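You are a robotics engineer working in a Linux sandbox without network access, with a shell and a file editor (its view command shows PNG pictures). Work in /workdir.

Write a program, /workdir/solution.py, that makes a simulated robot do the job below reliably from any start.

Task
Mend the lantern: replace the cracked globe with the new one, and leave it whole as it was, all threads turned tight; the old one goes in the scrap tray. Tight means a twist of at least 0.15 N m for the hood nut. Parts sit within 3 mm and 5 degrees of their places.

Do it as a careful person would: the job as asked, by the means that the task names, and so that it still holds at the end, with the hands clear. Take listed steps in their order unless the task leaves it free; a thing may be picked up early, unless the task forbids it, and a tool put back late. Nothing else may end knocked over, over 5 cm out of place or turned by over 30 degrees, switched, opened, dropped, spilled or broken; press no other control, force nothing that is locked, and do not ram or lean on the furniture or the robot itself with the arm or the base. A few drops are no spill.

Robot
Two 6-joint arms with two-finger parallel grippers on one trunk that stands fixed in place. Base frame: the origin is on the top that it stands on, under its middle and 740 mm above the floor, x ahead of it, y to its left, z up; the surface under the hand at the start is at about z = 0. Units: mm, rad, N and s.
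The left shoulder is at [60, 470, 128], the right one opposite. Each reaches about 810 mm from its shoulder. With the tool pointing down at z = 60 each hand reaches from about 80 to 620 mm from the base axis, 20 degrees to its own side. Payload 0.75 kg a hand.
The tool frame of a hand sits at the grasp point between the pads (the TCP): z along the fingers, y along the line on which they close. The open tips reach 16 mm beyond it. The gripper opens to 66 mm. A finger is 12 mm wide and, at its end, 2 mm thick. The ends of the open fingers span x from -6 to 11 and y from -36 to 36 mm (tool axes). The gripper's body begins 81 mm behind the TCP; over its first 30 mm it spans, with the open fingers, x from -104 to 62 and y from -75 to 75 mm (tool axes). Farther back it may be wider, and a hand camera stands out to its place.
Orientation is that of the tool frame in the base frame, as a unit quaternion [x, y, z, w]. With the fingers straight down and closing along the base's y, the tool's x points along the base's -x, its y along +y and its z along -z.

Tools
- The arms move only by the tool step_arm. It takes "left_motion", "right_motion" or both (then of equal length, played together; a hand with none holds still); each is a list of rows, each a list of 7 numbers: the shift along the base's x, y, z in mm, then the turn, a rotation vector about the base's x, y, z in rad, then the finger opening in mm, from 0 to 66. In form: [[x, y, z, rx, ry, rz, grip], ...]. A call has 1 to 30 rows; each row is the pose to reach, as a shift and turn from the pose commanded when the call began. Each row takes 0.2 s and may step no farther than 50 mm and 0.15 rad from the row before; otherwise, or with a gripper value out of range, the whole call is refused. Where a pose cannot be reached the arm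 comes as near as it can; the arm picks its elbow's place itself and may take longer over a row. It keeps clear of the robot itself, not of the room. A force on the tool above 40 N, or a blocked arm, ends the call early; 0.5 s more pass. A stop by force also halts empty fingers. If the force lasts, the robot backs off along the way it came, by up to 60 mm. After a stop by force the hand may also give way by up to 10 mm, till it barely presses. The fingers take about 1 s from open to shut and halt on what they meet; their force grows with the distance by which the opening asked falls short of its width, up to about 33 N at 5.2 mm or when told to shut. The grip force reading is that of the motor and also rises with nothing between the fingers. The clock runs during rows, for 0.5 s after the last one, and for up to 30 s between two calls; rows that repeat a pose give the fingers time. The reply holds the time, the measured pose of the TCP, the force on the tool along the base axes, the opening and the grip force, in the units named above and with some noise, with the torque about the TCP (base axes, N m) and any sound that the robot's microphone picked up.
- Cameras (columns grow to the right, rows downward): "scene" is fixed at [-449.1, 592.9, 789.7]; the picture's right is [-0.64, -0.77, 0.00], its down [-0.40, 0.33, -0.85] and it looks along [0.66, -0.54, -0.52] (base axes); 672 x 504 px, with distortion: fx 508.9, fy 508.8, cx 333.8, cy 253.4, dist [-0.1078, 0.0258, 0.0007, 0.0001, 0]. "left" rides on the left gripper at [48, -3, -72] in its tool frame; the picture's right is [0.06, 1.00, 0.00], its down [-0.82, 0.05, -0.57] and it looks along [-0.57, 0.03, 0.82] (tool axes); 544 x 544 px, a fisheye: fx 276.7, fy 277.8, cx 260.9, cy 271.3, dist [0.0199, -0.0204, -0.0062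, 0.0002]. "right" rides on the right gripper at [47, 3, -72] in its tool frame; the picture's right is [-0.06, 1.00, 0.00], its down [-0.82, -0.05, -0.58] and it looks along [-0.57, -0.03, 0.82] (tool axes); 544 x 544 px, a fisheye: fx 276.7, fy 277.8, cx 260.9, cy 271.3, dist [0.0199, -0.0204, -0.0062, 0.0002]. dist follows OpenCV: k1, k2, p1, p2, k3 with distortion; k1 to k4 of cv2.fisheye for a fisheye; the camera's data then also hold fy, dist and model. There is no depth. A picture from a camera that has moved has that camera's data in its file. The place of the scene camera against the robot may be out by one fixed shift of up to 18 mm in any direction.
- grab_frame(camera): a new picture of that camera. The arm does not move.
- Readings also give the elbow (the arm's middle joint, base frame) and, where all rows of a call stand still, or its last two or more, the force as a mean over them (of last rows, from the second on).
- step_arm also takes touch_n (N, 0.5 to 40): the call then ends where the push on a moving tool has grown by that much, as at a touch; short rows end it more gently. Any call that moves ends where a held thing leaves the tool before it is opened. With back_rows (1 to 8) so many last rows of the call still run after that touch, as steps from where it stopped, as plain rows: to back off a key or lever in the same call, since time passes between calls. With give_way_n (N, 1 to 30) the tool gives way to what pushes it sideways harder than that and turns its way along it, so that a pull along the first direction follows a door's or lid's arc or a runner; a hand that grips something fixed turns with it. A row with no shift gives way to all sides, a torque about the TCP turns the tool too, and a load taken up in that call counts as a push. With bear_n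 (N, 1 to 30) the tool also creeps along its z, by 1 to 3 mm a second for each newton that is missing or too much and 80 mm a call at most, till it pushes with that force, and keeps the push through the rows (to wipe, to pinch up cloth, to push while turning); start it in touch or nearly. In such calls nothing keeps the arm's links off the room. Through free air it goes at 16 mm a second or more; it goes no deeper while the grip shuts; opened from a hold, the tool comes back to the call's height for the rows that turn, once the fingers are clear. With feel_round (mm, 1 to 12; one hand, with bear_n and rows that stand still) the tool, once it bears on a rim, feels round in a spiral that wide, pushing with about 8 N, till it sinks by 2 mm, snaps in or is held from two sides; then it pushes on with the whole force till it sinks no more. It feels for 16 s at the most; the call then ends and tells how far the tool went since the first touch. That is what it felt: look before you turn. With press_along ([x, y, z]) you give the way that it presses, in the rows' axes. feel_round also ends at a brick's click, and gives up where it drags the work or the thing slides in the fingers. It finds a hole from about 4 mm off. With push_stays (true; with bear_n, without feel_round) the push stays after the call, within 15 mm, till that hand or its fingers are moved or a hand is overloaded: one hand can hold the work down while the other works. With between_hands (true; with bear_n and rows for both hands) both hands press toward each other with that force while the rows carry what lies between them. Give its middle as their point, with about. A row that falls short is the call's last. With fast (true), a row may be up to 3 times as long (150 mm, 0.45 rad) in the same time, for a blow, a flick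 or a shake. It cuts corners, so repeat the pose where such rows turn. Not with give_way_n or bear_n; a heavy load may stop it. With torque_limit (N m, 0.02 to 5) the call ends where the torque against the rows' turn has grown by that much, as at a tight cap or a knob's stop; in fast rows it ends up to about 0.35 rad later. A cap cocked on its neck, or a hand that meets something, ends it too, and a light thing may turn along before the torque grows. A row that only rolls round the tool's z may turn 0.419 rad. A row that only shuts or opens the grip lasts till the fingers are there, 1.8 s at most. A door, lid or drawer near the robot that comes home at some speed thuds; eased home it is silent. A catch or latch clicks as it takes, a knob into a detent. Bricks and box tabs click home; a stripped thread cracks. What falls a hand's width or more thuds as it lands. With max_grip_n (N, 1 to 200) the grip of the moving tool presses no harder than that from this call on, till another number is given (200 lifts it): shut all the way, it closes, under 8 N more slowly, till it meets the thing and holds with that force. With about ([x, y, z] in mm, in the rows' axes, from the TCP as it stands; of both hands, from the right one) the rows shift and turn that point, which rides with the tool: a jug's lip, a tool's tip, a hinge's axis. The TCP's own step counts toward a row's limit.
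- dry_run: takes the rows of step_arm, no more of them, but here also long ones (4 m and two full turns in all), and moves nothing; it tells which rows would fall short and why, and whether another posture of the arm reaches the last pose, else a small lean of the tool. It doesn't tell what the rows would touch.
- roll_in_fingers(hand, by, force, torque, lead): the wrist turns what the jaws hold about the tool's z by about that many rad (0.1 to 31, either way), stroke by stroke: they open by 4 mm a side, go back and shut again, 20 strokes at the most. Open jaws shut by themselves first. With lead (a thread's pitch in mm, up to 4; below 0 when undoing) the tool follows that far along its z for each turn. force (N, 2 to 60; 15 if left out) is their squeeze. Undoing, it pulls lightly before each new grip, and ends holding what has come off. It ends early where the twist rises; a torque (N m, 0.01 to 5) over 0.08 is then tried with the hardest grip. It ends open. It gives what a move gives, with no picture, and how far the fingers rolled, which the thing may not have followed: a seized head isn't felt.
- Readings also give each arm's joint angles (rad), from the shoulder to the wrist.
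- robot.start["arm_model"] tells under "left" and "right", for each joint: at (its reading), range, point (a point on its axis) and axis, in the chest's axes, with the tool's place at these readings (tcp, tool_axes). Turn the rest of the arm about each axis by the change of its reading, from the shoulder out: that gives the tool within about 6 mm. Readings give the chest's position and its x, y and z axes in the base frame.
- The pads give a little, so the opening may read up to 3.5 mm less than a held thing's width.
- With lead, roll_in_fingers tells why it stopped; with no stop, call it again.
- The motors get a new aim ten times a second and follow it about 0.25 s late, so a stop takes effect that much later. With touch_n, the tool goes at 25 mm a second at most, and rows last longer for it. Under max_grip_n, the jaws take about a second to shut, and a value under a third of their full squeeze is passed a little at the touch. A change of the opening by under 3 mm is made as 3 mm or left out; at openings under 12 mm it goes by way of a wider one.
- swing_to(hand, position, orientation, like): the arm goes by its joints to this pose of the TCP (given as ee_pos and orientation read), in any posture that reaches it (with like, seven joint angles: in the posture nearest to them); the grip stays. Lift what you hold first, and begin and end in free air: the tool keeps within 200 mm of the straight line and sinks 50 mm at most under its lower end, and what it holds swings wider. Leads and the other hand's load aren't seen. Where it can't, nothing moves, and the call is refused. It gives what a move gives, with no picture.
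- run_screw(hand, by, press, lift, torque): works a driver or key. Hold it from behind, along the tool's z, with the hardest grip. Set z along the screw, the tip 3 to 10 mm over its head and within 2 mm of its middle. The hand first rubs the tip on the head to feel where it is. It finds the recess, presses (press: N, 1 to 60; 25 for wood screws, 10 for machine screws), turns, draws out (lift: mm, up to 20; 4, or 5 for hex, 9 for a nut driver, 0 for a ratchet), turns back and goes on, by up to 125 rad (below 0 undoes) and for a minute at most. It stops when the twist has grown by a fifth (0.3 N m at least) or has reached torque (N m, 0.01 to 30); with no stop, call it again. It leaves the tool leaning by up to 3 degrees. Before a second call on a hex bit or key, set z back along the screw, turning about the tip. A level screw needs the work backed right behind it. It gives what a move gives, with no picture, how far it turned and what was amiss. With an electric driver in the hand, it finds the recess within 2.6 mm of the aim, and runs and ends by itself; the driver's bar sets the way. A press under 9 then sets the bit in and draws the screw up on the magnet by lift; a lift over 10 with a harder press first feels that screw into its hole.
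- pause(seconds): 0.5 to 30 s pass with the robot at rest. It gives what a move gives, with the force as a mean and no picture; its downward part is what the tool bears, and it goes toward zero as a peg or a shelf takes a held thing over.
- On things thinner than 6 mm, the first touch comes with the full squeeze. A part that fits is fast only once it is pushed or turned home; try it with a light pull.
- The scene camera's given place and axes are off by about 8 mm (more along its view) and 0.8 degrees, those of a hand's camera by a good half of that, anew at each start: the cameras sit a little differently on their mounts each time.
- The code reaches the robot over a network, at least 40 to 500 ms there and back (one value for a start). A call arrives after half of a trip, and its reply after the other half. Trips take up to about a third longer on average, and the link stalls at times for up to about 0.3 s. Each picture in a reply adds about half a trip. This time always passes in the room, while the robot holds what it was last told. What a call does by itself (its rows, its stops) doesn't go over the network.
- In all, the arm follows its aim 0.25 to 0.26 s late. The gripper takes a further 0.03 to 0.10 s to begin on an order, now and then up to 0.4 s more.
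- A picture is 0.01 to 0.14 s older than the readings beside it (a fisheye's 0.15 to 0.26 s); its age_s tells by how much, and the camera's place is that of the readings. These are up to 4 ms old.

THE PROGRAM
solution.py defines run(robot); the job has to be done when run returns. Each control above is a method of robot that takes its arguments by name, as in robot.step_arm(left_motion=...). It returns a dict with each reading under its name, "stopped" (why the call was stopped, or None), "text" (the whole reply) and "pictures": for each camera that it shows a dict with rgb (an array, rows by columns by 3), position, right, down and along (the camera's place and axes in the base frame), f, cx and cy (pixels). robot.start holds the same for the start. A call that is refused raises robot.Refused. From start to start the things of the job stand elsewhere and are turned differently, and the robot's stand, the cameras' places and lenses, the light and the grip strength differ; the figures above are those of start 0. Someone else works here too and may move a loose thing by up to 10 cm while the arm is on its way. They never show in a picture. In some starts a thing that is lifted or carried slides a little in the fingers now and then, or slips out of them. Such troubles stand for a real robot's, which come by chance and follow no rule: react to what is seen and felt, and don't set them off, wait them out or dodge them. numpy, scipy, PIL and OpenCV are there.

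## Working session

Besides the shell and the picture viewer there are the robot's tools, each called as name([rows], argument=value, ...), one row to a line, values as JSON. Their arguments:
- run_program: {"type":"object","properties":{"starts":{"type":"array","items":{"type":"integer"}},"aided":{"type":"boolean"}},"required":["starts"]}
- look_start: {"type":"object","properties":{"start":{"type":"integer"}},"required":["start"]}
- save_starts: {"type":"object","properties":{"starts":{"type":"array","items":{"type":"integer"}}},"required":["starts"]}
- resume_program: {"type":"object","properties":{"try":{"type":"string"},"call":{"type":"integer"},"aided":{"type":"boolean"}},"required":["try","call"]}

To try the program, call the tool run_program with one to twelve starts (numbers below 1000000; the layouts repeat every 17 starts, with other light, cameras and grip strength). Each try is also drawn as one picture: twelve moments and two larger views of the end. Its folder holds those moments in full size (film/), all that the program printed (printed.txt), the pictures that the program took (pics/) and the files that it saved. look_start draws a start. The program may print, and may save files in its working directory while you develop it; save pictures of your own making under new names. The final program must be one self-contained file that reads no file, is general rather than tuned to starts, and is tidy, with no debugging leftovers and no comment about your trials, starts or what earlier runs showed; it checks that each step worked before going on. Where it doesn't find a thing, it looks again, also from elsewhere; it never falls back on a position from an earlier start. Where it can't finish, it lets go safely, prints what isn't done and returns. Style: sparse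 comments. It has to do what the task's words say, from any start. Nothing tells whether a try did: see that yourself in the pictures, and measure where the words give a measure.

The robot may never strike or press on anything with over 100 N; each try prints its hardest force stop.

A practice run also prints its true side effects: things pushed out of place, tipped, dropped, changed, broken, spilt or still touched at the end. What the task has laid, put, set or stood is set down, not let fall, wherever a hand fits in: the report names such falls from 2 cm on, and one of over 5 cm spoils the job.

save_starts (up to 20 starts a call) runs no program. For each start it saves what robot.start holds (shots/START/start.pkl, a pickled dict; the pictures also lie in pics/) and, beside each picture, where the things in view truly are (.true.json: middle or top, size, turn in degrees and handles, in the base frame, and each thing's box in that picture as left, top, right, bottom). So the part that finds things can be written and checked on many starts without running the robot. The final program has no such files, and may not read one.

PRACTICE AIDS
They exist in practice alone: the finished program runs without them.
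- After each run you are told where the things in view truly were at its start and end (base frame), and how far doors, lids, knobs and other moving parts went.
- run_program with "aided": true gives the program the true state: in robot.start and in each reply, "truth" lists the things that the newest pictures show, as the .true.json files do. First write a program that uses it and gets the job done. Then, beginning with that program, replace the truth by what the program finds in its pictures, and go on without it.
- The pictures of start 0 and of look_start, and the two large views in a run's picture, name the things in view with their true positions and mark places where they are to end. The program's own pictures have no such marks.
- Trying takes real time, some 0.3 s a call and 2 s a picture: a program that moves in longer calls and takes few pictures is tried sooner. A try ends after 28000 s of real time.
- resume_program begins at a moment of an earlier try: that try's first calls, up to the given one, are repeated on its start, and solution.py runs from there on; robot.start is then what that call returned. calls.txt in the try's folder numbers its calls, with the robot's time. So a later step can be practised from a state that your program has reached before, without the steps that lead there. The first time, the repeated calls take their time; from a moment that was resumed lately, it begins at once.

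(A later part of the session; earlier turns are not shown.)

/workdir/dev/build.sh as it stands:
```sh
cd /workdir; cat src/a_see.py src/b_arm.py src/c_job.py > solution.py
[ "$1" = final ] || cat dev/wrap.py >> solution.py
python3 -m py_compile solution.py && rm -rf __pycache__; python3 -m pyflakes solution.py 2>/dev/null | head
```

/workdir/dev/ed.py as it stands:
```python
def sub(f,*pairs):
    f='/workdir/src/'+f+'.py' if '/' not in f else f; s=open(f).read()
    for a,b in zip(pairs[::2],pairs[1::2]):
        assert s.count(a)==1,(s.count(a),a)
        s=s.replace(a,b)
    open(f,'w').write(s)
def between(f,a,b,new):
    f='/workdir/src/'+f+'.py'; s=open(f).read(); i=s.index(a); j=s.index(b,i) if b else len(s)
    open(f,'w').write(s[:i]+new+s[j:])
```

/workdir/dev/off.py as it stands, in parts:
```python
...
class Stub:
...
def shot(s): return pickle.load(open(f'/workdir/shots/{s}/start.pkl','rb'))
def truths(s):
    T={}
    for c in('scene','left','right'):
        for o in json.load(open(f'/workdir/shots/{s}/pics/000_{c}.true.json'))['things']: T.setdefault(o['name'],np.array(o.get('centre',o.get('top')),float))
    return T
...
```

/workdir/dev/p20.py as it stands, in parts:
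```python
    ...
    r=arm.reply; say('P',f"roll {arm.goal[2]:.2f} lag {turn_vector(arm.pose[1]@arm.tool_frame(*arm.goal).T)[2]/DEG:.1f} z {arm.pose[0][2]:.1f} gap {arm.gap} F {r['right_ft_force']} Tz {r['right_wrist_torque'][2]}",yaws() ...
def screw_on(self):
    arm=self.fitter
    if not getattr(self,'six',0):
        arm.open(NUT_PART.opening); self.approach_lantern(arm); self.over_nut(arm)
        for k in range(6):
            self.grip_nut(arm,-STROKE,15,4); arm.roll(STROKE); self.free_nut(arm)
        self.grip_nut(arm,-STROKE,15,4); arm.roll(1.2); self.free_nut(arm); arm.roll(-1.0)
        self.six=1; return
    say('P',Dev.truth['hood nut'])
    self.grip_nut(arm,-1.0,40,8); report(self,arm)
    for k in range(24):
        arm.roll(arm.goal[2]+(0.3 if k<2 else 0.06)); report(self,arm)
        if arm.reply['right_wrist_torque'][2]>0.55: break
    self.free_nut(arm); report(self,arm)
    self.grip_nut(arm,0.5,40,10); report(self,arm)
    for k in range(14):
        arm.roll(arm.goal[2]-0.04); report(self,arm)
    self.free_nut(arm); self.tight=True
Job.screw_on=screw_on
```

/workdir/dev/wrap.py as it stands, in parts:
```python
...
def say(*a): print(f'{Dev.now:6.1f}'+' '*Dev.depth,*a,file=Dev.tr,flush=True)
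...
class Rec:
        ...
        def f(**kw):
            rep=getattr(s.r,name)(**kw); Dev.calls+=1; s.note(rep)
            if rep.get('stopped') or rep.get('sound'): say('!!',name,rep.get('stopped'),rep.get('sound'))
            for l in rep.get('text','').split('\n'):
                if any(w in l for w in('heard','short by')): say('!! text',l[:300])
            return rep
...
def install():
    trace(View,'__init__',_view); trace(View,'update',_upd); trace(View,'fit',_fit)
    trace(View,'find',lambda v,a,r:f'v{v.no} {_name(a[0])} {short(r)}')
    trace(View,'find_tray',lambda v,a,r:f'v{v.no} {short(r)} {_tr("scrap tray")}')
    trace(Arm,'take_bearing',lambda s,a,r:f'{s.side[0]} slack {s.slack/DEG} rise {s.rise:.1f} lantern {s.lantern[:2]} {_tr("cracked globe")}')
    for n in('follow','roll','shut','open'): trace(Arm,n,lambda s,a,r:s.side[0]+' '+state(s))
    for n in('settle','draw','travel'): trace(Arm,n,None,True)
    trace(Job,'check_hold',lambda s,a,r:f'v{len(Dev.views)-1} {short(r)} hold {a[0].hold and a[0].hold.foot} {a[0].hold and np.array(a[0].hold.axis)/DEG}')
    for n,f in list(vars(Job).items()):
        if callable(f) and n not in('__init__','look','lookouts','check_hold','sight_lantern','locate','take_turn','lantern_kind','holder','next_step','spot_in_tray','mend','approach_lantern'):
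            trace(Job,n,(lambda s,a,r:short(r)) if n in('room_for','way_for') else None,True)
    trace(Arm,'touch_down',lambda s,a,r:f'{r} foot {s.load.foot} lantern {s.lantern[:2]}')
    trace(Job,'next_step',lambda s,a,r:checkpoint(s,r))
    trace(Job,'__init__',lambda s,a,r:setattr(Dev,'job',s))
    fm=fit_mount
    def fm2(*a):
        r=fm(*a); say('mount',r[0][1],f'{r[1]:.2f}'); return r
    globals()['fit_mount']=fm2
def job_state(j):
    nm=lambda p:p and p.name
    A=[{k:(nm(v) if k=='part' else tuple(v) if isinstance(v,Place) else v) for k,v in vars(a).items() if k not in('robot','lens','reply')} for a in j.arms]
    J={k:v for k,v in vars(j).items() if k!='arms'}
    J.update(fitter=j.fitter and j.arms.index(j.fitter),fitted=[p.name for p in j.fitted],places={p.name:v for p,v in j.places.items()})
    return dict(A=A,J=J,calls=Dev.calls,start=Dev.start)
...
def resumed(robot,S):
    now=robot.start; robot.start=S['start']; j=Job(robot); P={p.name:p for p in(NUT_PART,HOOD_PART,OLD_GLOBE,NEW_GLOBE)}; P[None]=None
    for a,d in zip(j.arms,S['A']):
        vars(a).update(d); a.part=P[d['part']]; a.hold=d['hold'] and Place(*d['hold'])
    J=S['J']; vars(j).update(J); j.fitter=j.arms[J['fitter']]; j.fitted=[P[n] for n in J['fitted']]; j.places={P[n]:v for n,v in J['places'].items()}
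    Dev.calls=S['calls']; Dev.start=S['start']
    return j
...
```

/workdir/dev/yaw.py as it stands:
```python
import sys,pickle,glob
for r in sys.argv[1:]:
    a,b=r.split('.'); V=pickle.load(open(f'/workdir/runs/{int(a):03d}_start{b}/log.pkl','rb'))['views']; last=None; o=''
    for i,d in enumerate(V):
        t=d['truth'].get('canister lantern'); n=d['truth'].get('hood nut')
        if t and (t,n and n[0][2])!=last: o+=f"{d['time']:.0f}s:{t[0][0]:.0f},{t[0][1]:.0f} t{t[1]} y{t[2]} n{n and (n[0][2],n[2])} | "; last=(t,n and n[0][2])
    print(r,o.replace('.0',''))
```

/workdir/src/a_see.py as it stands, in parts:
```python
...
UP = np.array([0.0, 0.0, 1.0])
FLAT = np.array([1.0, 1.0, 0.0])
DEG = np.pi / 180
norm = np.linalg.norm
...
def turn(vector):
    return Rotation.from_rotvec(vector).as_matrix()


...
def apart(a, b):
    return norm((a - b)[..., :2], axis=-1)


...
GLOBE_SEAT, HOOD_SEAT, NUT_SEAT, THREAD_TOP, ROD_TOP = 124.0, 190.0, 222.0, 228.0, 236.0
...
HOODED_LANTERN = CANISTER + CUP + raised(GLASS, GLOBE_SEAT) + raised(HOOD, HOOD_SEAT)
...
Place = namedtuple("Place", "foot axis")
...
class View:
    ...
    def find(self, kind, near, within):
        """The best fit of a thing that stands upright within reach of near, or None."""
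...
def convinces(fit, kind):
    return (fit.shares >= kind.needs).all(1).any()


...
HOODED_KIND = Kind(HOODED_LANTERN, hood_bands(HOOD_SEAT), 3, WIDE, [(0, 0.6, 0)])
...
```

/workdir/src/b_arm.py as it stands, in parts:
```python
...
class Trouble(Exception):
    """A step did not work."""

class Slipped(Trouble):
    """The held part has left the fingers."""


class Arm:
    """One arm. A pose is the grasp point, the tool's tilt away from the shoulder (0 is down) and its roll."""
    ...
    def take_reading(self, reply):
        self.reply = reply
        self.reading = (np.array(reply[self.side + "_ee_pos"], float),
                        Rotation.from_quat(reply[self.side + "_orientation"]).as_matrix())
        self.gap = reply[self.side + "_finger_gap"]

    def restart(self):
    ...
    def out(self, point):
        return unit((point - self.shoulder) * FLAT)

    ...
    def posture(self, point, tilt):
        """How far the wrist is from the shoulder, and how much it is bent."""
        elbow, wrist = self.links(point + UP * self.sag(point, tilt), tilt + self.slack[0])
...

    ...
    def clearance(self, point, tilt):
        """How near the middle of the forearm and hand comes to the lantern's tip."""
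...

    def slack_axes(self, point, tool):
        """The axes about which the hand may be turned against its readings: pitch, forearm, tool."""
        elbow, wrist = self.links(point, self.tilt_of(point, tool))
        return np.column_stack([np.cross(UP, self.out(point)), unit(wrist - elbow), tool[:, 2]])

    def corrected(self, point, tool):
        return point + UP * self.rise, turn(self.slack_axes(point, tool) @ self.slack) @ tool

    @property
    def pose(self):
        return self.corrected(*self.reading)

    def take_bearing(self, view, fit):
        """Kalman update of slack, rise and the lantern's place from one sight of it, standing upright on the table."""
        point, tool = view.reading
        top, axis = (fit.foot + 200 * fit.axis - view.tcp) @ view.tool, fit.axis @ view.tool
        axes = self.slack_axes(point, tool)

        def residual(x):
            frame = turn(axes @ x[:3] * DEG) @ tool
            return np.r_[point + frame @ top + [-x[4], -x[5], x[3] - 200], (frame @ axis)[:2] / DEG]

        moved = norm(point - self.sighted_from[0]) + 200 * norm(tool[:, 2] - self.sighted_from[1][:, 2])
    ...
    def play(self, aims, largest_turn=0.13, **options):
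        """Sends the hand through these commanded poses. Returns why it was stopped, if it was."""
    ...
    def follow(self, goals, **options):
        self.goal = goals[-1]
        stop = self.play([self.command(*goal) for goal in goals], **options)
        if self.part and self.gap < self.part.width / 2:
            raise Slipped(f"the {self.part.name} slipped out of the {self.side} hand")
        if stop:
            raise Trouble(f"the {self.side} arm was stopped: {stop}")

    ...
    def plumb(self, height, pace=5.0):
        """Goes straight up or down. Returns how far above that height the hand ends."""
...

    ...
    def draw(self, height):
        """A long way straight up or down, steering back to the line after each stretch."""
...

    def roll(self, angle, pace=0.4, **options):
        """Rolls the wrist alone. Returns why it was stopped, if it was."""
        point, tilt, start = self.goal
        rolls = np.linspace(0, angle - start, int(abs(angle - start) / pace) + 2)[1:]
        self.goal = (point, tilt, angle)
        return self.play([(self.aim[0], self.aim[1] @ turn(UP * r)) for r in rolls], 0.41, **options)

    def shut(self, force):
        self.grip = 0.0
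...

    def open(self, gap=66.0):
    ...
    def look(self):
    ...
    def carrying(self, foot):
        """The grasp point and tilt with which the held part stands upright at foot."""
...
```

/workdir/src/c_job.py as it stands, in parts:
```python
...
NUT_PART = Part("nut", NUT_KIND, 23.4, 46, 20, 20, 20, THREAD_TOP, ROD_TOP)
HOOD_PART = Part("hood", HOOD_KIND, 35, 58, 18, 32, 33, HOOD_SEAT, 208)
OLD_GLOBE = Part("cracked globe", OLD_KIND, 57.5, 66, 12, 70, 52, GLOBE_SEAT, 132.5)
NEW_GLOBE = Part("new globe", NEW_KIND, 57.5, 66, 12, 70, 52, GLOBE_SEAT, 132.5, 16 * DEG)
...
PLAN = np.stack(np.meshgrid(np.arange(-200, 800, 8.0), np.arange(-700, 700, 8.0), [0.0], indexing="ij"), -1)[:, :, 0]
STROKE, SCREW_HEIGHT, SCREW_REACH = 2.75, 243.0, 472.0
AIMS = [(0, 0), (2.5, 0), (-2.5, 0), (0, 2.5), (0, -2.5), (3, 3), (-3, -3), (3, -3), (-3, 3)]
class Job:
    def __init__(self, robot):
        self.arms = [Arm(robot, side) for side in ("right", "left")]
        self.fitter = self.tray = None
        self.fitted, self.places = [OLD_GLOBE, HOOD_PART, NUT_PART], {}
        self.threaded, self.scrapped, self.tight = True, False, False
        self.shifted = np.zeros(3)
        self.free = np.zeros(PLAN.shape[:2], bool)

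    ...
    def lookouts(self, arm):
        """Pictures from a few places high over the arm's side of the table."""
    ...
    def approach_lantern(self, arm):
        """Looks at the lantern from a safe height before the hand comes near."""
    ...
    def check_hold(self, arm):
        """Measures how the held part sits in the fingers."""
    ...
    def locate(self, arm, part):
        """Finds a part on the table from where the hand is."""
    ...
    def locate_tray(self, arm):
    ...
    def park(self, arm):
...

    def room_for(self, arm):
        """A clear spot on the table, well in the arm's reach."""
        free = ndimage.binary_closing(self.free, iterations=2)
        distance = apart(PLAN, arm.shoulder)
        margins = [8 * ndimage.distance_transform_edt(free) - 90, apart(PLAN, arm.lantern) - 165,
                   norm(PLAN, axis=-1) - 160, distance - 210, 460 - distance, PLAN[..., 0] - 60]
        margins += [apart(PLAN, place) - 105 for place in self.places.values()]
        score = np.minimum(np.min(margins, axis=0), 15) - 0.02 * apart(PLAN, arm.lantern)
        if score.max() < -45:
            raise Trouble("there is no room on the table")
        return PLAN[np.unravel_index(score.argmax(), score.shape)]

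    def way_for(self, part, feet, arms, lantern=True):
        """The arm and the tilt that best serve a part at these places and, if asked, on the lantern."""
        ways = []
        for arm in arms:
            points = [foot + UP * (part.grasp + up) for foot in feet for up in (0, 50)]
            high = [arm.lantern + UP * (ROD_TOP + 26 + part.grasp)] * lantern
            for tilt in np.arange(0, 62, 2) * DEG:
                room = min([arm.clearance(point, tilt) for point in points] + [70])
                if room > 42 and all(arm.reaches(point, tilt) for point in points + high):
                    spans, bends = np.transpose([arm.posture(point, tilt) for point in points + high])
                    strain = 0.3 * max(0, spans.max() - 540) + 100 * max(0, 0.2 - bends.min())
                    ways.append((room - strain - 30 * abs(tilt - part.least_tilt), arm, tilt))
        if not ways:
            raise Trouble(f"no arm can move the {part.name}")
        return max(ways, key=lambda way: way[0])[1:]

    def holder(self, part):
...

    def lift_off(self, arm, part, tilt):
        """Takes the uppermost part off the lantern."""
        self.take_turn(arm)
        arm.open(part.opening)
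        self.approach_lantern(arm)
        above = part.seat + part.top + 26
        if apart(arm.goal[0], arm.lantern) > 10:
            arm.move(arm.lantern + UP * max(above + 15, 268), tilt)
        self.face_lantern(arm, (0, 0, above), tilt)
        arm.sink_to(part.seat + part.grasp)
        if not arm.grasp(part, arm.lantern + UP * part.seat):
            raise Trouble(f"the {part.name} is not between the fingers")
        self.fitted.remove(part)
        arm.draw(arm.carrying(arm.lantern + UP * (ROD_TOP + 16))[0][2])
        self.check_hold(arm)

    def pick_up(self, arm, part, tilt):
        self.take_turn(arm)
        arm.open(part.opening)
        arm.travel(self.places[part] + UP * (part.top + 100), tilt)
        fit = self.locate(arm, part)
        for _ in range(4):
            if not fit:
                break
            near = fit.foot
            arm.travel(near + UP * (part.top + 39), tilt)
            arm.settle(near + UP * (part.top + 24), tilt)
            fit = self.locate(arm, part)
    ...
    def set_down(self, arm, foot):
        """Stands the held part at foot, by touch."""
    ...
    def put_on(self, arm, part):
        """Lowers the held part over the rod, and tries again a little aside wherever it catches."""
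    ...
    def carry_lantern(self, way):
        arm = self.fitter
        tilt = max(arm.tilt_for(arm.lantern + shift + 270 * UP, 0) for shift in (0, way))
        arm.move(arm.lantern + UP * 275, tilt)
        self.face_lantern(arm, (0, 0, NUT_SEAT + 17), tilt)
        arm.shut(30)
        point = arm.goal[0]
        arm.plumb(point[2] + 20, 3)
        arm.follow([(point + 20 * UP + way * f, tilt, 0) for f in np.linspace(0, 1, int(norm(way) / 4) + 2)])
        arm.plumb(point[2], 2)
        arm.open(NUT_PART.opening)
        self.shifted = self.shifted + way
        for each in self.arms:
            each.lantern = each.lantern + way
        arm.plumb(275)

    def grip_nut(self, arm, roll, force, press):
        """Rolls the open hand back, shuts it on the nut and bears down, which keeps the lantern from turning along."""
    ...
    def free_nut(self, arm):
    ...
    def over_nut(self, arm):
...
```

```bash
cd /workdir; cp -r src dev/src_022; cat > dev/e20.py <<'EOF'
exec(open('/workdir/dev/ed.py').read())
sub('b_arm','''class Slipped(Trouble):
    """The held part has left the fingers."""


''','',
'''        if self.part and self.gap < self.part.width / 2:
            raise Slipped(f"the {self.part.name} slipped out of the {self.side} hand")
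''','''        if self.lost_part:
            raise Trouble(f"the {self.part.name} slipped out of the {self.side} hand")
''',
'''        self.gap = reply[self.side + "_finger_gap"]
''','''        self.gap, self.torque = reply[self.side + "_finger_gap"], reply[self.side + "_wrist_torque"][2]
''',
'''    def roll(self, angle, pace=0.4, **options):
        """Rolls the wrist alone. Returns why it was stopped, if it was."""
        point, tilt, start = self.goal
        rolls = np.linspace(0, angle - start, int(abs(angle - start) / pace) + 2)[1:]
        self.goal = (point, tilt, angle)
        return self.play([(self.aim[0], self.aim[1] @ turn(UP * r)) for r in rolls], 0.41, **options)
''','''    def roll(self, angle, pace=0.4):
        """Rolls the wrist alone."""
        point, tilt, start = self.goal
        rolls = np.linspace(0, angle - start, int(abs(angle - start) / pace) + 2)[1:]
        self.goal = (point, tilt, angle)
        if stop := self.play([(self.aim[0], self.aim[1] @ turn(UP * r)) for r in rolls], 0.41):
            raise Trouble(f"the {self.side} wrist was stopped: {stop}")
''',
'''    @property
    def load(self):
''','''    @property
    def lost_part(self):
        return self.part and self.gap < self.part.width / 2

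    @property
    def load(self):
''')
sub('c_job','''        self.fitted, self.places = [OLD_GLOBE, HOOD_PART, NUT_PART], {}
        self.threaded, self.scrapped, self.tight = True, False, False
''','''        self.fitted, self.places, self.lost = [OLD_GLOBE, HOOD_PART, NUT_PART], {}, {}
        self.threaded, self.scrapped, self.tight = True, False, False
        self.idle_torques = []
''',
'''    def room_for(self, arm):
        """A clear spot on the table, well in the arm's reach."""
        free = ndimage.binary_closing(self.free, iterations=2)
        distance = apart(PLAN, arm.shoulder)
        margins = [8 * ndimage.distance_transform_edt(free) - 90, apart(PLAN, arm.lantern) - 165,
                   norm(PLAN, axis=-1) - 160, distance - 210, 460 - distance, PLAN[..., 0] - 60]
        margins += [apart(PLAN, place) - 105 for place in self.places.values()]
        score = np.minimum(np.min(margins, axis=0), 15) - 0.02 * apart(PLAN, arm.lantern)
''','''    def room_for(self, *arms):
        """A clear spot on the table, well in reach of these arms."""
        free, lantern = ndimage.binary_closing(self.free, iterations=2), self.fitter.lantern
        margins = [8 * ndimage.distance_transform_edt(free) - 90, apart(PLAN, lantern) - 165,
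                   norm(PLAN, axis=-1) - 160, PLAN[..., 0] - 60]
        margins += [apart(PLAN, place) - 105 for place in self.places.values()]
        for arm in arms:
            margins += [apart(PLAN, arm.shoulder) - 210, (460 if len(arms) == 1 else 590) - apart(PLAN, arm.shoulder)]
        score = np.minimum(np.min(margins, axis=0), 15) - 0.02 * apart(PLAN, lantern)
''',
'''        """The arm and the tilt that best serve a part at these places and, if asked, on the lantern."""
''','''        """The arm and the tilt that best serve a part at these places and, if asked, on the lantern; or None."""
''',
'''                    ways.append((room - strain - 30 * abs(tilt - part.least_tilt), arm, tilt))
        if not ways:
            raise Trouble(f"no arm can move the {part.name}")
        return max(ways, key=lambda way: way[0])[1:]
''','''                    ways.append((room - strain - 30 * abs(tilt - part.least_tilt), arm, tilt))
        return max(ways, key=lambda way: way[0])[1:] if ways else None
''',
"for tilt in np.arange(0, 62, 2) * DEG:","for tilt in np.arange(0, 52, 2) * DEG:",
'''    def lift_off(self, arm, part, tilt):
        """Takes the uppermost part off the lantern."""
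''','''    def take(self, part, feet, lantern=False):
        """Gets a part into a hand that can bring it to these places and, if asked, onto the lantern.
        Where no hand can, it goes from one to the other by way of the table."""
        if arm := self.holder(part):
            return arm
        fitted = part in self.fitted
        start = [] if fitted else [self.places[part]]
        way = self.way_for(part, start + feet, self.arms, lantern or fitted)
        between = not way and self.room_for(*self.arms)
        arm, tilt = way or self.way_for(part, start + [between], self.arms, fitted) or (None, 0)
        if not arm:
            raise Trouble(f"no arm can move the {part.name}")
        (self.lift_off if fitted else self.pick_up)(arm, part, tilt)
        if way:
            return arm
        self.set_down(arm, between)
        return None

    def lift_off(self, arm, part, tilt):
        """Takes the uppermost part off the lantern."""
''',
'''        self.fitted.remove(part)
        arm.draw(arm.carrying(arm.lantern + UP * (ROD_TOP + 16))[0][2])
        self.check_hold(arm)
''','''        self.fitted.remove(part)
        arm.draw(arm.carrying(arm.lantern + UP * (ROD_TOP + 16))[0][2])
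        self.check_hold(arm)
        if part is NUT_PART and self.lantern_hangs(arm):
            arm.draw(part.seat + part.grasp)
            arm.open(part.opening)
            self.fitted.append(part)
            self.threaded = True
            raise Trouble("the nut is still on its thread")

    def lantern_hangs(self, arm):
        view = self.look(arm)
        low, high = (view.fit(HOODED_LANTERN, Place(arm.lantern + UP * z, UP), (4, 2, 2), (8, 4, 2)) for z in (0, 24))
        return convinces(high, HOODED_KIND) and high.foot[2] > 14 and high.count > low.count
''',
'''        arm.shut(30)
        point = arm.goal[0]
        arm.plumb(point[2] + 20, 3)
        arm.follow([(point + 20 * UP + way * f, tilt, 0) for f in np.linspace(0, 1, int(norm(way) / 4) + 2)])
        arm.plumb(point[2], 2)
        arm.open(NUT_PART.opening)
        self.shifted = self.shifted + way
        for each in self.arms:
            each.lantern = each.lantern + way
        arm.plumb(275)
''','''        if abs(arm.shut(30) - NUT_PART.width) > 3:
            raise Trouble("the nut is not between the fingers")
        point, start = arm.goal[0], arm.pose[0]
        try:
            arm.plumb(point[2] + 20, 3)
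            arm.follow([(point + 20 * UP + way * f, tilt, 0) for f in np.linspace(0, 1, int(norm(way) / 4) + 2)])
            arm.plumb(point[2], 2)
        finally:
            moved = (arm.pose[0] - start) * FLAT
            self.shifted = self.shifted + moved
            for each in self.arms:
                each.lantern = each.lantern + moved
        arm.open(NUT_PART.opening)
        arm.plumb(275)
''',
'''        self.over_nut(arm)
        for _ in range(8):
''','''        self.over_nut(arm)
        self.grip_nut(arm, 0.4, 40, 12)
        arm.roll(-0.4, 0.1)
        self.free_nut(arm)
        for _ in range(8):
''')
between('c_job','    def screw_on(self):',None,'''    def screw_on(self):
        arm = self.fitter
        arm.open(NUT_PART.opening)
        self.approach_lantern(arm)
        self.over_nut(arm)
        self.threaded = True
        while len(self.idle_torques) < 6:
            self.grip_nut(arm, -STROKE, 15, 4)
            try:
                arm.roll(STROKE)
            finally:
                self.idle_torques.append(arm.torque)
            self.free_nut(arm)
        for _ in range(10):
            self.grip_nut(arm, -1.5, 40, 7)
            self.tight = self.tighten(arm, np.median(self.idle_torques))
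            self.free_nut(arm)
            if self.tight:
                arm.roll(0)
                arm.plumb(275)
                return
        raise Trouble("the nut does not get tight")

    def tighten(self, arm, idle):
        """One stroke in short steps. Returns whether the twist rose far enough above that of the nut running free."""
        while arm.torque - idle < 0.09:
            if arm.goal[2] > 1.5:
                return False
            arm.roll(arm.goal[2] + 0.2)
        arm.plumb(arm.goal[0][2] - 6)
        twists = []
        for _ in range(8):
            arm.roll(arm.goal[2] + 0.06)
            twists.append(arm.torque - idle)
            if min(twists[-2:]) > TWIST and len(twists) > 1:
                return True
        return min(twists[-3:]) > 0.75 * TWIST

    # ---- the steps

    def lay_aside(self, part):
        if arm := self.take(part, [self.room_for(self.fitter)]):
            self.set_down(arm, self.room_for(arm))

    def spot_in_tray(self, arm):
        return self.tray - 10 * arm.out(self.tray) + 4 * UP

    def scrap_old_globe(self):
        if arm := self.take(OLD_GLOBE, [self.spot_in_tray(self.fitter)]):
            self.locate_tray(arm)
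            self.set_down(arm, self.spot_in_tray(arm))
            self.locate(arm, OLD_GLOBE)
            self.scrapped = apart(self.places[OLD_GLOBE], self.tray) < 45

    def fit(self, part):
        if arm := self.take(part, [], lantern=True):
            self.put_on(arm, part)

    def carry_back(self):
        self.approach_lantern(self.fitter)
        self.carry_lantern(-self.shifted)

    def retrieve(self, part):
        arm = self.fitter
        for view in self.lookouts(arm):
            if fit := view.find(part.kind, self.lost[part], 250):
                self.places[part] = fit.foot * FLAT
                del self.lost[part]
                return
        raise Trouble(f"the {part.name} is not in sight")

    def next_step(self):
        if not self.fitter:
            return self.survey
        for part in self.lost:
            return partial(self.retrieve, part)
        if NEW_GLOBE not in self.fitted:
            if self.threaded:
                return self.unscrew
            for part in (NUT_PART, HOOD_PART):
                if part not in self.places:
                    return partial(self.lay_aside, part)
            if not self.scrapped:
                return self.scrap_old_globe
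        for part in (NEW_GLOBE, HOOD_PART, NUT_PART):
            if part not in self.fitted:
                return partial(self.fit, part)
        if not self.tight:
            return self.screw_on
        return self.carry_back if norm(self.shifted) > 15 else None

    def back_off(self, arm):
        """Opens a hand that carries nothing, and brings the arm up out of the way."""
        if arm.lost_part:
            self.lost[arm.part], arm.part = arm.load.foot * FLAT, None
        if not arm.part:
            arm.open(np.clip(arm.gap + 20, NUT_PART.opening, 66))
        if apart(arm.goal[0], arm.lantern) < 60:
            arm.draw(max(arm.goal[0][2], ROD_TOP + 16 + (arm.part.grasp if arm.part else 20)))
        self.park(arm)

    def mend(self):
        for _ in range(8):
            try:
                for arm in self.arms:
                    if self.fitter:
                        self.back_off(arm)
                while step := self.next_step():
                    step()
                break
            except Trouble as trouble:
                print(f"{trouble}")
        for arm in self.arms:
            self.park(arm)


def run(robot):
    Job(robot).mend()
''')
sub('c_job',"STROKE, SCREW_HEIGHT, SCREW_REACH = 2.75, 243.0, 472.0","STROKE, SCREW_HEIGHT, SCREW_REACH, TWIST = 2.75, 243.0, 472.0, 0.25")
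EOF
python3 dev/e20.py; python3 - <<'EOF'
exec(open('/workdir/dev/ed.py').read())
sub('/workdir/dev/wrap.py',"places={p.name:v for p,v in j.places.items()})","places={p.name:v for p,v in j.places.items()},lost={p.name:v for p,v in j.lost.items()})",
"j.places={P[n]:v for n,v in J['places'].items()}","j.places={P[n]:v for n,v in J['places'].items()}; j.lost={P[n]:v for n,v in J.get('lost',{}).items()}",
"    fm=fit_mount\n","    ti=Trouble.__init__\n    Trouble.__init__=lambda s,m:(say('!! TROUBLE',m),ti(s,m))[1]\n    fm=fit_mount\n")
EOF
cat > dev/c3.py <<'EOF'
exec(open('/workdir/dev/w.py').read().split("if __name__")[0])
for k in range(17):
    j=Job(Stub(shot(k))); T=truths(k); L=T['cracked globe']*FLAT; j.tray=T['scrap tray']*FLAT
    j.fitter=f=min(j.arms,key=lambda a:apart(a.shoulder,L))
    if apart(L,f.shoulder)>SCREW_REACH: L=L+f.out(L)*(SCREW_REACH-15-apart(L,f.shoulder))
    for a in j.arms: a.lantern=L
    j.free=(apart(PLAN,j.tray)>90)&(apart(PLAN,T['leaflet'])>140)&(PLAN[...,0]<600); j.places[NEW_GLOBE]=T['new globe']*FLAT
    o=f'{k:2d}'
    for p,feet in((OLD_GLOBE,[j.spot_in_tray(f)]),(NEW_GLOBE,[T['new globe']*FLAT]),(HOOD_PART,[j.room_for(f)]),(NUT_PART,[j.room_for(f)])):
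        w=j.way_for(p,feet,j.arms)
        if w:
            a,t=w; P=[x+UP*p.grasp for x in feet]+[L+UP*(262+p.grasp)]; S=np.array([a.posture(x,t) for x in P])
            o+=f' | {a.side[0]} t{t/DEG:3.0f} span{S[:,0].max():4.0f} bend{S[:,1].min()/DEG:3.0f}'+(f' c{a.clearance(P[0],t):4.0f}' if feet else '')
        else:
            b=j.room_for(*j.arms); w1=j.way_for(p,feet+[b],j.arms,False); w2=j.way_for(p,[b],j.arms); o+=f' | via {b[:2]} '+' '.join(f'{w[0].side[0]}{w[1]/DEG:.0f}' if w else 'none' for w in(w1,w2))
    print(o)
EOF
python3 dev/c3.py; bash dev/build.sh
```

```text
 0 | r t 36 span 532 bend 36 c  45 | r t 16 span 487 bend 38 c 178 | r t  0 span 515 bend 63 c 147 | r t  0 span 505 bend 61 c 145
 1 | r t 36 span 531 bend 36 c  92 | r t 26 span 538 bend 25 c 291 | r t 22 span 538 bend 21 c 181 | r t 18 span 542 bend 23 c 181
 2 | r t 10 span 521 bend 64 c  90 | r t 16 span 502 bend 35 c 192 | r t  0 span 531 bend 51 c 180 | r t  0 span 522 bend 48 c 180Traceback (most recent call last):
  File "/workdir/dev/c3.py", line 7, in <module>
    j.free=(apart(PLAN,j.tray)>90)&(apart(PLAN,T['leaflet'])>140)&(PLAN[...,0]<600); j.places[NEW_GLOBE]=T['new globe']*FLAT
                                               ~^^^^^^^^^^^
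KeyError: 'leaflet'
```

```bash
cd /workdir; sed -i "s/T\['leaflet'\]/T.get('leaflet',np.ones(3)*999)/" dev/c3.py; python3 dev/c3.py
```

```text
 0 | r t 36 span 532 bend 36 c  45 | r t 16 span 487 bend 38 c 178 | r t  0 span 515 bend 63 c 147 | r t  0 span 505 bend 61 c 145
 1 | r t 36 span 531 bend 36 c  92 | r t 26 span 538 bend 25 c 291 | r t 22 span 538 bend 21 c 181 | r t 18 span 542 bend 23 c 181
 2 | r t 10 span 521 bend 64 c  90 | r t 16 span 502 bend 35 c 192 | r t  0 span 531 bend 51 c 180 | r t  0 span 522 bend 48 c 180
 3 | r t 50 span 531 bend 19 c 107 | r t 22 span 543 bend 28 c 237 | r t 18 span 543 bend 27 c 180 | r t 16 span 540 bend 26 c 180
 4 | l t 22 span 543 bend 35 c 244 | via [168. -60.] r16 l22 | l t 18 span 543 bend 27 c 180 | l t 16 span 540 bend 26 c 180
 5 | r t 22 span 525 bend 52 c  64 | r t 16 span 507 bend 34 c 181 | r t  0 span 537 bend 55 c 179 | r t  0 span 528 bend 52 c 179
 6 | r t 10 span 521 bend 64 c 127 | r t 16 span 464 bend 42 c 199 | r t  0 span 488 bend 51 c 176 | r t  0 span 478 bend 48 c 175
 7 | r t 16 span 525 bend 59 c  72 | r t 16 span 478 bend 39 c 217 | r t  0 span 504 bend 48 c 364 | r t  0 span 494 bend 44 c 364
 8 | r t  0 span 524 bend 75 c  82 | r t 16 span 470 bend 42 c 169 | r t  0 span 495 bend 54 c 169 | r t  0 span 485 bend 52 c 167
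 9 | r t 22 span 530 bend 53 c  68 | r t 16 span 515 bend 40 c 163 | r t  2 span 540 bend 46 c 180 | r t  0 span 536 bend 45 c 180
10 | l t 34 span 551 bend 11 c 239 | r t 26 span 538 bend 21 c 213 | r t 22 span 538 bend 29 c 180 | r t 18 span 542 bend 33 c 180
11 | r t 10 span 522 bend 65 c 140 | r t 16 span 465 bend 36 c 224 | r t  0 span 490 bend 48 c 180 | r t  0 span 480 bend 44 c 180
12 | l t 34 span 580 bend 12 c 194 | r t 22 span 543 bend 27 c 212 | r t 18 span 543 bend 28 c 181 | r t 16 span 540 bend 28 c 181
13 | l t 32 span 567 bend 14 c 210 | r t 18 span 540 bend 37 c 260 | r t 14 span 538 bend 34 c 181 | r t 10 span 542 bend 36 c 181
14 | l t 34 span 560 bend 11 c 223 | r t 22 span 543 bend 27 c 225 | r t 18 span 543 bend 27 c 180 | r t 16 span 540 bend 26 c 180
15 | r t 26 span 527 bend 47 c  87 | r t 16 span 515 bend 35 c 158 | r t  2 span 540 bend 48 c 181 | r t  0 span 536 bend 48 c 181
16 | r t 30 span 524 bend 42 c 134 | r t 20 span 537 bend 34 c 255 | r t 14 span 543 bend 32 c 180 | r t 12 span 540 bend 31 c 180
```

run_program(starts=[17,18,19,20,21,22,24,26,27,29,31,33], aided=true)

```text
start 17: the program ran to its end; ended at 828 s after 535 calls; force stops 0; side effects: none; picture: runs/023_start17/film.png
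truly, at the start (base frame, mm): canister lantern middle [178.0, -130.0, 118.0], turned -40.0 degrees; new globe middle [166.0, -319.0, 35.0], turned 104.0 degrees; lantern hood middle [169.0, -141.0, 206.0], turned -40.0 degrees; hood nut middle [169.0, -141.0, 232.0], turned -40.0 degrees; cracked globe middle [169.0, -141.0, 159.0], turned -40.0 degrees; scrap tray top [235.0, 155.0, 4.0], turned -110.0 degrees; leaflet middle [445.0, -376.0, 133.0], turned -79.0 degrees
truly, at the end (base frame, mm): canister lantern middle [187.0, -117.0, 118.0], turned -49.0 degrees; new globe middle [175.0, -127.0, 159.0], turned 109.0 degrees; lantern hood middle [176.0, -127.0, 206.0], turned -46.0 degrees; hood nut middle [176.0, -126.0, 232.0], turned -20.0 degrees; cracked globe middle [230.0, 147.0, 39.0], turned -35.0 degrees; scrap tray top [235.0, 155.0, 4.0], turned -110.0 degrees; leaflet middle [445.0, -376.0, 133.0], turned -79.0 degrees
the hood cannot be picked up
the lantern has moved from under the hand
sim 828 real 1445 calls 535 views 76

start 18: the program ran to its end; ended at 847 s after 581 calls; force stops 0; side effects: none; picture: runs/023_start18/film.png
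truly, at the start (base frame, mm): canister lantern middle [266.0, -38.0, 118.0], turned -66.0 degrees; new globe middle [60.0, -262.0, 35.0], turned -72.0 degrees; lantern hood middle [253.0, -44.0, 206.0], turned -66.0 degrees; hood nut middle [253.0, -44.0, 232.0], turned -66.0 degrees; cracked globe middle [253.0, -44.0, 159.0], turned -66.0 degrees; scrap tray top [206.0, 161.0, 4.0], turned -93.0 degrees; leaflet middle [419.0, -385.0, 133.0], turned -82.0 degrees
truly, at the end (base frame, mm): canister lantern middle [265.0, -49.0, 118.0], turned -85.0 degrees; new globe middle [250.0, -50.0, 159.0], turned -103.0 degrees; lantern hood middle [250.0, -50.0, 206.0], turned -85.0 degrees; hood nut middle [251.0, -50.0, 232.0], turned -54.0 degrees; cracked globe middle [203.0, 156.0, 39.0], turned -50.0 degrees; scrap tray top [206.0, 161.0, 4.0], turned -93.0 degrees; leaflet middle [419.0, -385.0, 133.0], turned -82.0 degrees
the right arm was stopped: out of reach
sim 847 real 1520 calls 581 views 94

start 19: the program ran to its end; ended at 743 s after 510 calls; force stops 0; side effects: none; picture: runs/023_start19/film.png
truly, at the start (base frame, mm): canister lantern middle [280.0, -172.0, 118.0], turned -122.0 degrees; new globe middle [351.0, -337.0, 35.0], turned -78.0 degrees; lantern hood middle [268.0, -164.0, 206.0], turned -122.0 degrees; hood nut middle [268.0, -164.0, 232.0], turned -122.0 degrees; cracked globe middle [268.0, -164.0, 159.0], turned -122.0 degrees; scrap tray top [279.0, 31.0, 4.0], turned -112.0 degrees; leaflet middle [539.0, -449.0, 133.0], turned -83.0 degrees
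truly, at the end (base frame, mm): canister lantern middle [278.0, -173.0, 118.0], turned -130.0 degrees; new globe middle [267.0, -164.0, 159.0], turned -49.0 degrees; lantern hood middle [266.0, -164.0, 206.0], turned -126.0 degrees; hood nut middle [267.0, -164.0, 232.0], turned -171.0 degrees; cracked globe middle [274.0, 19.0, 39.0], turned -108.0 degrees; scrap tray top [279.0, 31.0, 4.0], turned -112.0 degrees; leaflet middle [539.0, -449.0, 133.0], turned -83.0 degrees
sim 743 real 1356 calls 510 views 75

start 20: the program ran to its end; ended at 828 s after 529 calls; force stops 0; side effects: none; picture: runs/023_start20/film.png
truly, at the start (base frame, mm): canister lantern middle [298.0, -46.0, 118.0], turned -130.0 degrees; new globe middle [354.0, -288.0, 35.0], turned -108.0 degrees; lantern hood middle [288.0, -37.0, 206.0], turned -130.0 degrees; hood nut middle [288.0, -37.0, 232.0], turned -130.0 degrees; cracked globe middle [288.0, -37.0, 159.0], turned -130.0 degrees; scrap tray top [229.0, 198.0, 4.0], turned -95.0 degrees
truly, at the end (base frame, mm): canister lantern middle [304.0, -48.0, 118.0], turned -121.0 degrees; new globe middle [293.0, -40.0, 159.0], turned -85.0 degrees; lantern hood middle [292.0, -40.0, 206.0], turned -117.0 degrees; hood nut middle [292.0, -41.0, 232.0], turned -128.0 degrees; cracked globe middle [216.0, 192.0, 39.0], turned -104.0 degrees; scrap tray top [229.0, 198.0, 4.0], turned -95.0 degrees; leaflet middle [579.0, -417.0, 133.0], turned -74.0 degrees; scrap tray middle [229.0, 198.0, 14.0], turned -95.0 degrees
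sim 828 real 1415 calls 529 views 76

start 21: the program ran to its end; ended at 947 s after 573 calls; force stops 0; side effects: none; picture: runs/023_start21/film.png
truly, at the start (base frame, mm): canister lantern middle [315.0, 18.0, 118.0], turned -177.0 degrees; new globe middle [328.0, -231.0, 35.0], turned -55.0 degrees; lantern hood middle [314.0, 32.0, 206.0], turned -177.0 degrees; hood nut middle [314.0, 32.0, 232.0], turned -177.0 degrees; cracked globe middle [314.0, 32.0, 159.0], turned -177.0 degrees; scrap tray top [466.0, 257.0, 4.0], turned -77.0 degrees; scrap tray middle [466.0, 257.0, 14.0], turned -77.0 degrees
truly, at the end (base frame, mm): canister lantern middle [299.0, 32.0, 118.0], turned 128.0 degrees; new globe middle [310.0, 40.0, 159.0], turned -65.0 degrees; lantern hood middle [311.0, 41.0, 206.0], turned 130.0 degrees; hood nut middle [310.0, 40.0, 232.0], turned 146.0 degrees; cracked globe middle [460.0, 256.0, 39.0], turned -143.0 degrees; scrap tray top [466.0, 257.0, 4.0], turned -77.0 degrees; scrap tray middle [466.0, 257.0, 14.0], turned -77.0 degrees
sim 947 real 1593 calls 573 views 78

start 22: the program ran to its end; ended at 855 s after 502 calls; force stops 0; side effects: none; picture: runs/023_start22/film.png
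truly, at the start (base frame, mm): canister lantern middle [256.0, -134.0, 118.0], turned -68.0 degrees; new globe middle [82.0, -221.0, 35.0], turned -15.0 degrees; lantern hood middle [243.0, -139.0, 206.0], turned -68.0 degrees; hood nut middle [243.0, -139.0, 232.0], turned -68.0 degrees; cracked globe middle [243.0, -139.0, 159.0], turned -68.0 degrees; scrap tray top [287.0, 79.0, 4.0], turned -122.0 degrees; leaflet middle [463.0, -509.0, 133.0], turned -93.0 degrees
truly, at the end (base frame, mm): canister lantern middle [267.0, -129.0, 118.0], turned -81.0 degrees; new globe middle [255.0, -132.0, 159.0], turned -77.0 degrees; lantern hood middle [254.0, -132.0, 206.0], turned -86.0 degrees; hood nut middle [254.0, -131.0, 232.0], turned -36.0 degrees; cracked globe middle [287.0, 72.0, 39.0], turned -55.0 degrees; scrap tray top [287.0, 79.0, 4.0], turned -122.0 degrees; leaflet middle [463.0, -509.0, 133.0], turned -93.0 degrees
the new globe cannot be picked up
the new globe cannot be picked up
sim 855 real 1480 calls 502 views 77

start 24: the program ran to its end; ended at 728 s after 508 calls; force stops 0; side effects: none; picture: runs/023_start24/film.png
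truly, at the start (base frame, mm): canister lantern middle [163.0, -158.0, 118.0], turned -119.0 degrees; new globe middle [203.0, -362.0, 35.0], turned 167.0 degrees; lantern hood middle [151.0, -151.0, 206.0], turned -119.0 degrees; hood nut middle [151.0, -151.0, 232.0], turned -119.0 degrees; cracked globe middle [151.0, -151.0, 159.0], turned -119.0 degrees; scrap tray top [167.0, 92.0, 4.0], turned -56.0 degrees; leaflet middle [419.0, -326.0, 133.0], turned -81.0 degrees
truly, at the end (base frame, mm): canister lantern middle [167.0, -154.0, 118.0], turned -127.0 degrees; new globe middle [157.0, -147.0, 159.0], turned -169.0 degrees; lantern hood middle [156.0, -146.0, 206.0], turned -131.0 degrees; hood nut middle [156.0, -145.0, 232.0], turned -92.0 degrees; cracked globe middle [167.0, 88.0, 39.0], turned -110.0 degrees; scrap tray top [167.0, 92.0, 4.0], turned -56.0 degrees; leaflet middle [420.0, -329.0, 133.0], turned -81.0 degrees
sim 728 real 1354 calls 508 views 71

start 26: the program ran to its end; ended at 793 s after 476 calls; force stops 0; side effects: none; picture: runs/023_start26/film.png
truly, at the start (base frame, mm): canister lantern middle [167.0, -98.0, 118.0], turned -115.0 degrees; new globe middle [314.0, -153.0, 35.0], turned 97.0 degrees; lantern hood middle [154.0, -92.0, 206.0], turned -115.0 degrees; hood nut middle [154.0, -92.0, 232.0], turned -115.0 degrees; cracked globe middle [154.0, -92.0, 159.0], turned -115.0 degrees; scrap tray top [282.0, 87.0, 4.0], turned -90.0 degrees; leaflet middle [519.0, -393.0, 133.0], turned -88.0 degrees
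truly, at the end (base frame, mm): canister lantern middle [177.0, -91.0, 118.0], turned -110.0 degrees; new globe middle [164.0, -86.0, 159.0], turned 120.0 degrees; lantern hood middle [163.0, -86.0, 206.0], turned -111.0 degrees; hood nut middle [164.0, -86.0, 232.0], turned -78.0 degrees; cracked globe middle [277.0, 85.0, 39.0], turned -115.0 degrees; scrap tray top [282.0, 87.0, 4.0], turned -90.0 degrees; leaflet middle [519.0, -393.0, 133.0], turned -88.0 degrees
sim 793 real 1446 calls 476 views 72

start 27: the program ran to its end; ended at 820 s after 512 calls; force stops 0; side effects: none; picture: runs/023_start27/film.png
truly, at the start (base frame, mm): canister lantern middle [225.0, -18.0, 118.0], turned -40.0 degrees; new globe middle [101.0, -208.0, 35.0], turned 32.0 degrees; lantern hood middle [216.0, -29.0, 206.0], turned -40.0 degrees; hood nut middle [216.0, -29.0, 232.0], turned -40.0 degrees; cracked globe middle [216.0, -29.0, 159.0], turned -40.0 degrees; scrap tray top [296.0, 207.0, 4.0], turned -70.0 degrees; leaflet middle [449.0, -378.0, 133.0], turned -89.0 degrees; scrap tray middle [296.0, 207.0, 14.0], turned -70.0 degrees
truly, at the end (base frame, mm): canister lantern middle [224.0, -18.0, 118.0], turned -40.0 degrees; new globe middle [214.0, -28.0, 159.0], turned 17.0 degrees; lantern hood middle [215.0, -29.0, 206.0], turned -41.0 degrees; hood nut middle [215.0, -29.0, 232.0], turned -4.0 degrees; cracked globe middle [288.0, 209.0, 39.0], turned -13.0 degrees; scrap tray top [296.0, 207.0, 4.0], turned -70.0 degrees; leaflet middle [449.0, -378.0, 133.0], turned -89.0 degrees; scrap tray middle [296.0, 207.0, 14.0], turned -70.0 degrees
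the nut cannot be picked up
sim 820 real 1428 calls 512 views 76

start 29: the program ran to its end; ended at 595 s after 364 calls; force stops 0; side effects: globe cracked is still touched; picture: runs/023_start29/film.png
truly, at the start (base frame, mm): canister lantern middle [260.0, -66.0, 118.0], turned -137.0 degrees; new globe middle [308.0, -259.0, 35.0], turned -139.0 degrees; lantern hood middle [251.0, -55.0, 206.0], turned -137.0 degrees; hood nut middle [251.0, -55.0, 232.0], turned -137.0 degrees; cracked globe middle [251.0, -55.0, 159.0], turned -137.0 degrees; scrap tray top [255.0, 149.0, 4.0], turned -95.0 degrees; leaflet middle [498.0, -394.0, 133.0], turned -89.0 degrees
truly, at the end (base frame, mm): canister lantern middle [258.0, -74.0, 118.0], turned -132.0 degrees; new globe middle [308.0, -259.0, 35.0], turned -139.0 degrees; lantern hood middle [82.0, -146.0, 16.0], turned -109.0 degrees; hood nut middle [170.0, -230.0, 10.0], turned -112.0 degrees; cracked globe middle [312.0, 432.0, 362.0], turned -69.0 degrees; scrap tray top [255.0, 149.0, 4.0], turned -95.0 degrees; leaflet middle [498.0, -394.0, 133.0], turned -89.0 degrees
the cracked globe does not come to rest
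the cracked globe does not come to rest
the cracked globe does not come to rest
the cracked globe does not come to rest
the cracked globe does not come to rest
the cracked globe does not come to rest
the cracked globe does not come to rest
the cracked globe does not come to rest
sim 595 real 1083 calls 364 views 48

start 31: the program ran to its end; ended at 815 s after 543 calls; force stops 0; side effects: none; picture: runs/023_start31/film.png
truly, at the start (base frame, mm): canister lantern middle [229.0, -32.0, 118.0], turned -163.0 degrees; new globe middle [35.0, -173.0, 35.0], turned -24.0 degrees; lantern hood middle [225.0, -18.0, 206.0], turned -163.0 degrees; hood nut middle [225.0, -18.0, 232.0], turned -163.0 degrees; cracked globe middle [225.0, -18.0, 159.0], turned -163.0 degrees; scrap tray top [263.0, 187.0, 4.0], turned -53.0 degrees; leaflet middle [410.0, -389.0, 133.0], turned -91.0 degrees; scrap tray middle [263.0, 187.0, 14.0], turned -53.0 degrees
truly, at the end (base frame, mm): canister lantern middle [228.0, -38.0, 118.0], turned -177.0 degrees; new globe middle [227.0, -23.0, 159.0], turned -64.0 degrees; lantern hood middle [226.0, -24.0, 206.0], turned -175.0 degrees; hood nut middle [227.0, -24.0, 232.0], turned -142.0 degrees; cracked globe middle [264.0, 186.0, 39.0], turned -145.0 degrees; scrap tray top [263.0, 187.0, 4.0], turned -53.0 degrees; leaflet middle [410.0, -389.0, 133.0], turned -91.0 degrees; scrap tray middle [263.0, 187.0, 14.0], turned -53.0 degrees
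sim 815 real 1468 calls 543 views 76

start 33: the program ran to its end; ended at 925 s after 508 calls; force stops 0; side effects: none; picture: runs/023_start33/film.png
truly, at the start (base frame, mm): canister lantern middle [242.0, -62.0, 118.0], turned -80.0 degrees; new globe middle [101.0, -285.0, 35.0], turned 8.0 degrees; lantern hood middle [228.0, -64.0, 206.0], turned -80.0 degrees; hood nut middle [228.0, -64.0, 232.0], turned -80.0 degrees; cracked globe middle [228.0, -64.0, 159.0], turned -80.0 degrees; scrap tray top [115.0, 149.0, 4.0], turned -50.0 degrees; leaflet middle [592.0, -211.0, 133.0], turned -32.0 degrees
truly, at the end (base frame, mm): canister lantern middle [240.0, -65.0, 118.0], turned -73.0 degrees; new globe middle [226.0, -69.0, 159.0], turned -8.0 degrees; lantern hood middle [227.0, -69.0, 206.0], turned -75.0 degrees; hood nut middle [227.0, -69.0, 232.0], turned -56.0 degrees; cracked globe middle [112.0, 143.0, 39.0], turned -53.0 degrees; scrap tray top [115.0, 149.0, 4.0], turned -50.0 degrees
sim 924 real 1570 calls 508 views 74
```

```bash
cd /workdir; for s in 17 18 19 20 21 22 24 26 27 29 31 33; do echo "== $s"; grep -E "!!" runs/023_start$s/trace.txt | cut -c1-200 | head -5; done; python3 dev/yaw.py 23.21 23.18 | cut -c1-2500
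```

```text
== 17
 465.2    !! TROUBLE the hood cannot be picked up
 760.6   !! TROUBLE the lantern has moved from under the hand
== 18
 408.4    !! text right hand out of reach, approached as far as the arm can: row 8 (row 8: the arm would meet the robot's body; short by 4.0 mm and 0.0 rad)
 408.4    !! TROUBLE the right arm was stopped: out of reach
== 19
== 20
== 21
== 22
 408.4    !! TROUBLE the new globe cannot be picked up
 422.6    !! TROUBLE the new globe cannot be picked up
== 24
== 26
== 27
 575.2    !! TROUBLE the nut cannot be picked up
== 29
 380.6   !! TROUBLE the cracked globe does not come to rest
 410.6   !! TROUBLE the cracked globe does not come to rest
 439.5   !! TROUBLE the cracked globe does not come to rest
 468.5   !! TROUBLE the cracked globe does not come to rest
 499.3   !! TROUBLE the cracked globe does not come to rest
== 31
== 33
23.21 2s:315,18 t0 y-177 n(232, -177) | 70s:290,59 t0 y-177 n(232, -177) | 108s:289,61 t0 y-177 n(233, 169) | 128s:290,60 t0 y-175 n(234, 129) | 148s:290,60 t0 y-175 n(235, 86) | 169s:289,60 t0 y-175 n(236, 37) | 204s:289,61 t0 y-175 n(237, -50) | 220s:289,61 t0 y-175 n(238, -78) | 256s:289,61 t0 y-175 n(266, -118) | 262s:289,61 t0 y-175 n(59, -132) | 299s:289,61 t0 y-175 n(10, -136) | 674s:289,61 t0 y-175 n(43, -137) | 683s:289,61 t0 y-175 n(260, -123) | 692s:289,61 t0 y-175 n(257, -123) | 704s:289,61 t0 y-175 n(238, -124) | 716s:288,61 t0 y-175 n(238, -124) | 736s:275,68 t0 y131 n(237, -74) | 757s:274,70 t0 y131 n(236, -32) | 794s:275,70 t0 y131 n(235, 69) | 812s:275,70 t0 y131 n(234, 108) | 831s:276,72 t0 y129 n(233, 151) | 859s:276,72 t0 y129 n(232, -32) | 895s:275,72 t0 y129 n(232, 154) | 922s:275,72 t0 y127 n(232, 146) | 
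23.18 4s:266,-38 t0 y-66 n(232, -66) | 70s:265,-40 t0 y-65 n(232, -20) | 88s:264,-40 t0 y-65 n(233, -66) | 105s:263,-41 t0 y-65 n(234, -106) | 120s:263,-41 t0 y-64 n(235, -148) | 136s:263,-41 t0 y-64 n(236, 164) | 150s:264,-39 t0 y-63 n(236, 115) | 165s:264,-39 t0 y-63 n(237, 76) | 180s:264,-39 t0 y-63 n(238, 40) | 214s:264,-39 t0 y-63 n(266, 4) | 219s:264,-39 t0 y-63 n(58, -1) | 251s:264,-39 t0 y-63 n(10, -12) | 569s:264,-40 t0 y-63 n(10, -12) | 586s:264,-40 t0 y-63 n(42, -12) | 594s:264,-40 t0 y-63 n(259, -6) | 606s:264,-40 t0 y-63 n(256, -7) | 620s:264,-40 t0 y-63 n(246, -7) | 625s:264,-40 t0 y-63 n(261, -7) | 632s:264,-40 t0 y-63 n(256, -7) | 640s:264,-40 t0 y-63 n(246, -7) | 645s:264,-40 t0 y-63 n(261, -7) | 650s:264,-40 t0 y-63 n(257, -7) | 655s:264,-40 t0 y-63 n(258, -7) | 664s:264,-40 t0 y-63 n(246, -7) | 670s:264,-40 t0 y-63 n(263, -7) | 674s:264,-40 t0 y-63 n(257, -6) | 685s:263,-40 t0 y-63 n(238, -6) | 699s:262,-41 t0 y-62 n(238, -6) | 719s:264,-47 t0 y-77 n(237, 51) | 736s:264,-48 t0 y-79 n(236, 92) | 752s:264,-48 t0 y-79 n(235, 136) | 782s:264,-48 t0 y-81 n(234, -129) | 798s:265,-49 t0 y-84 n(233, -89) | 819s:265,-49 t0 y-84 n(232, 85) | 
```

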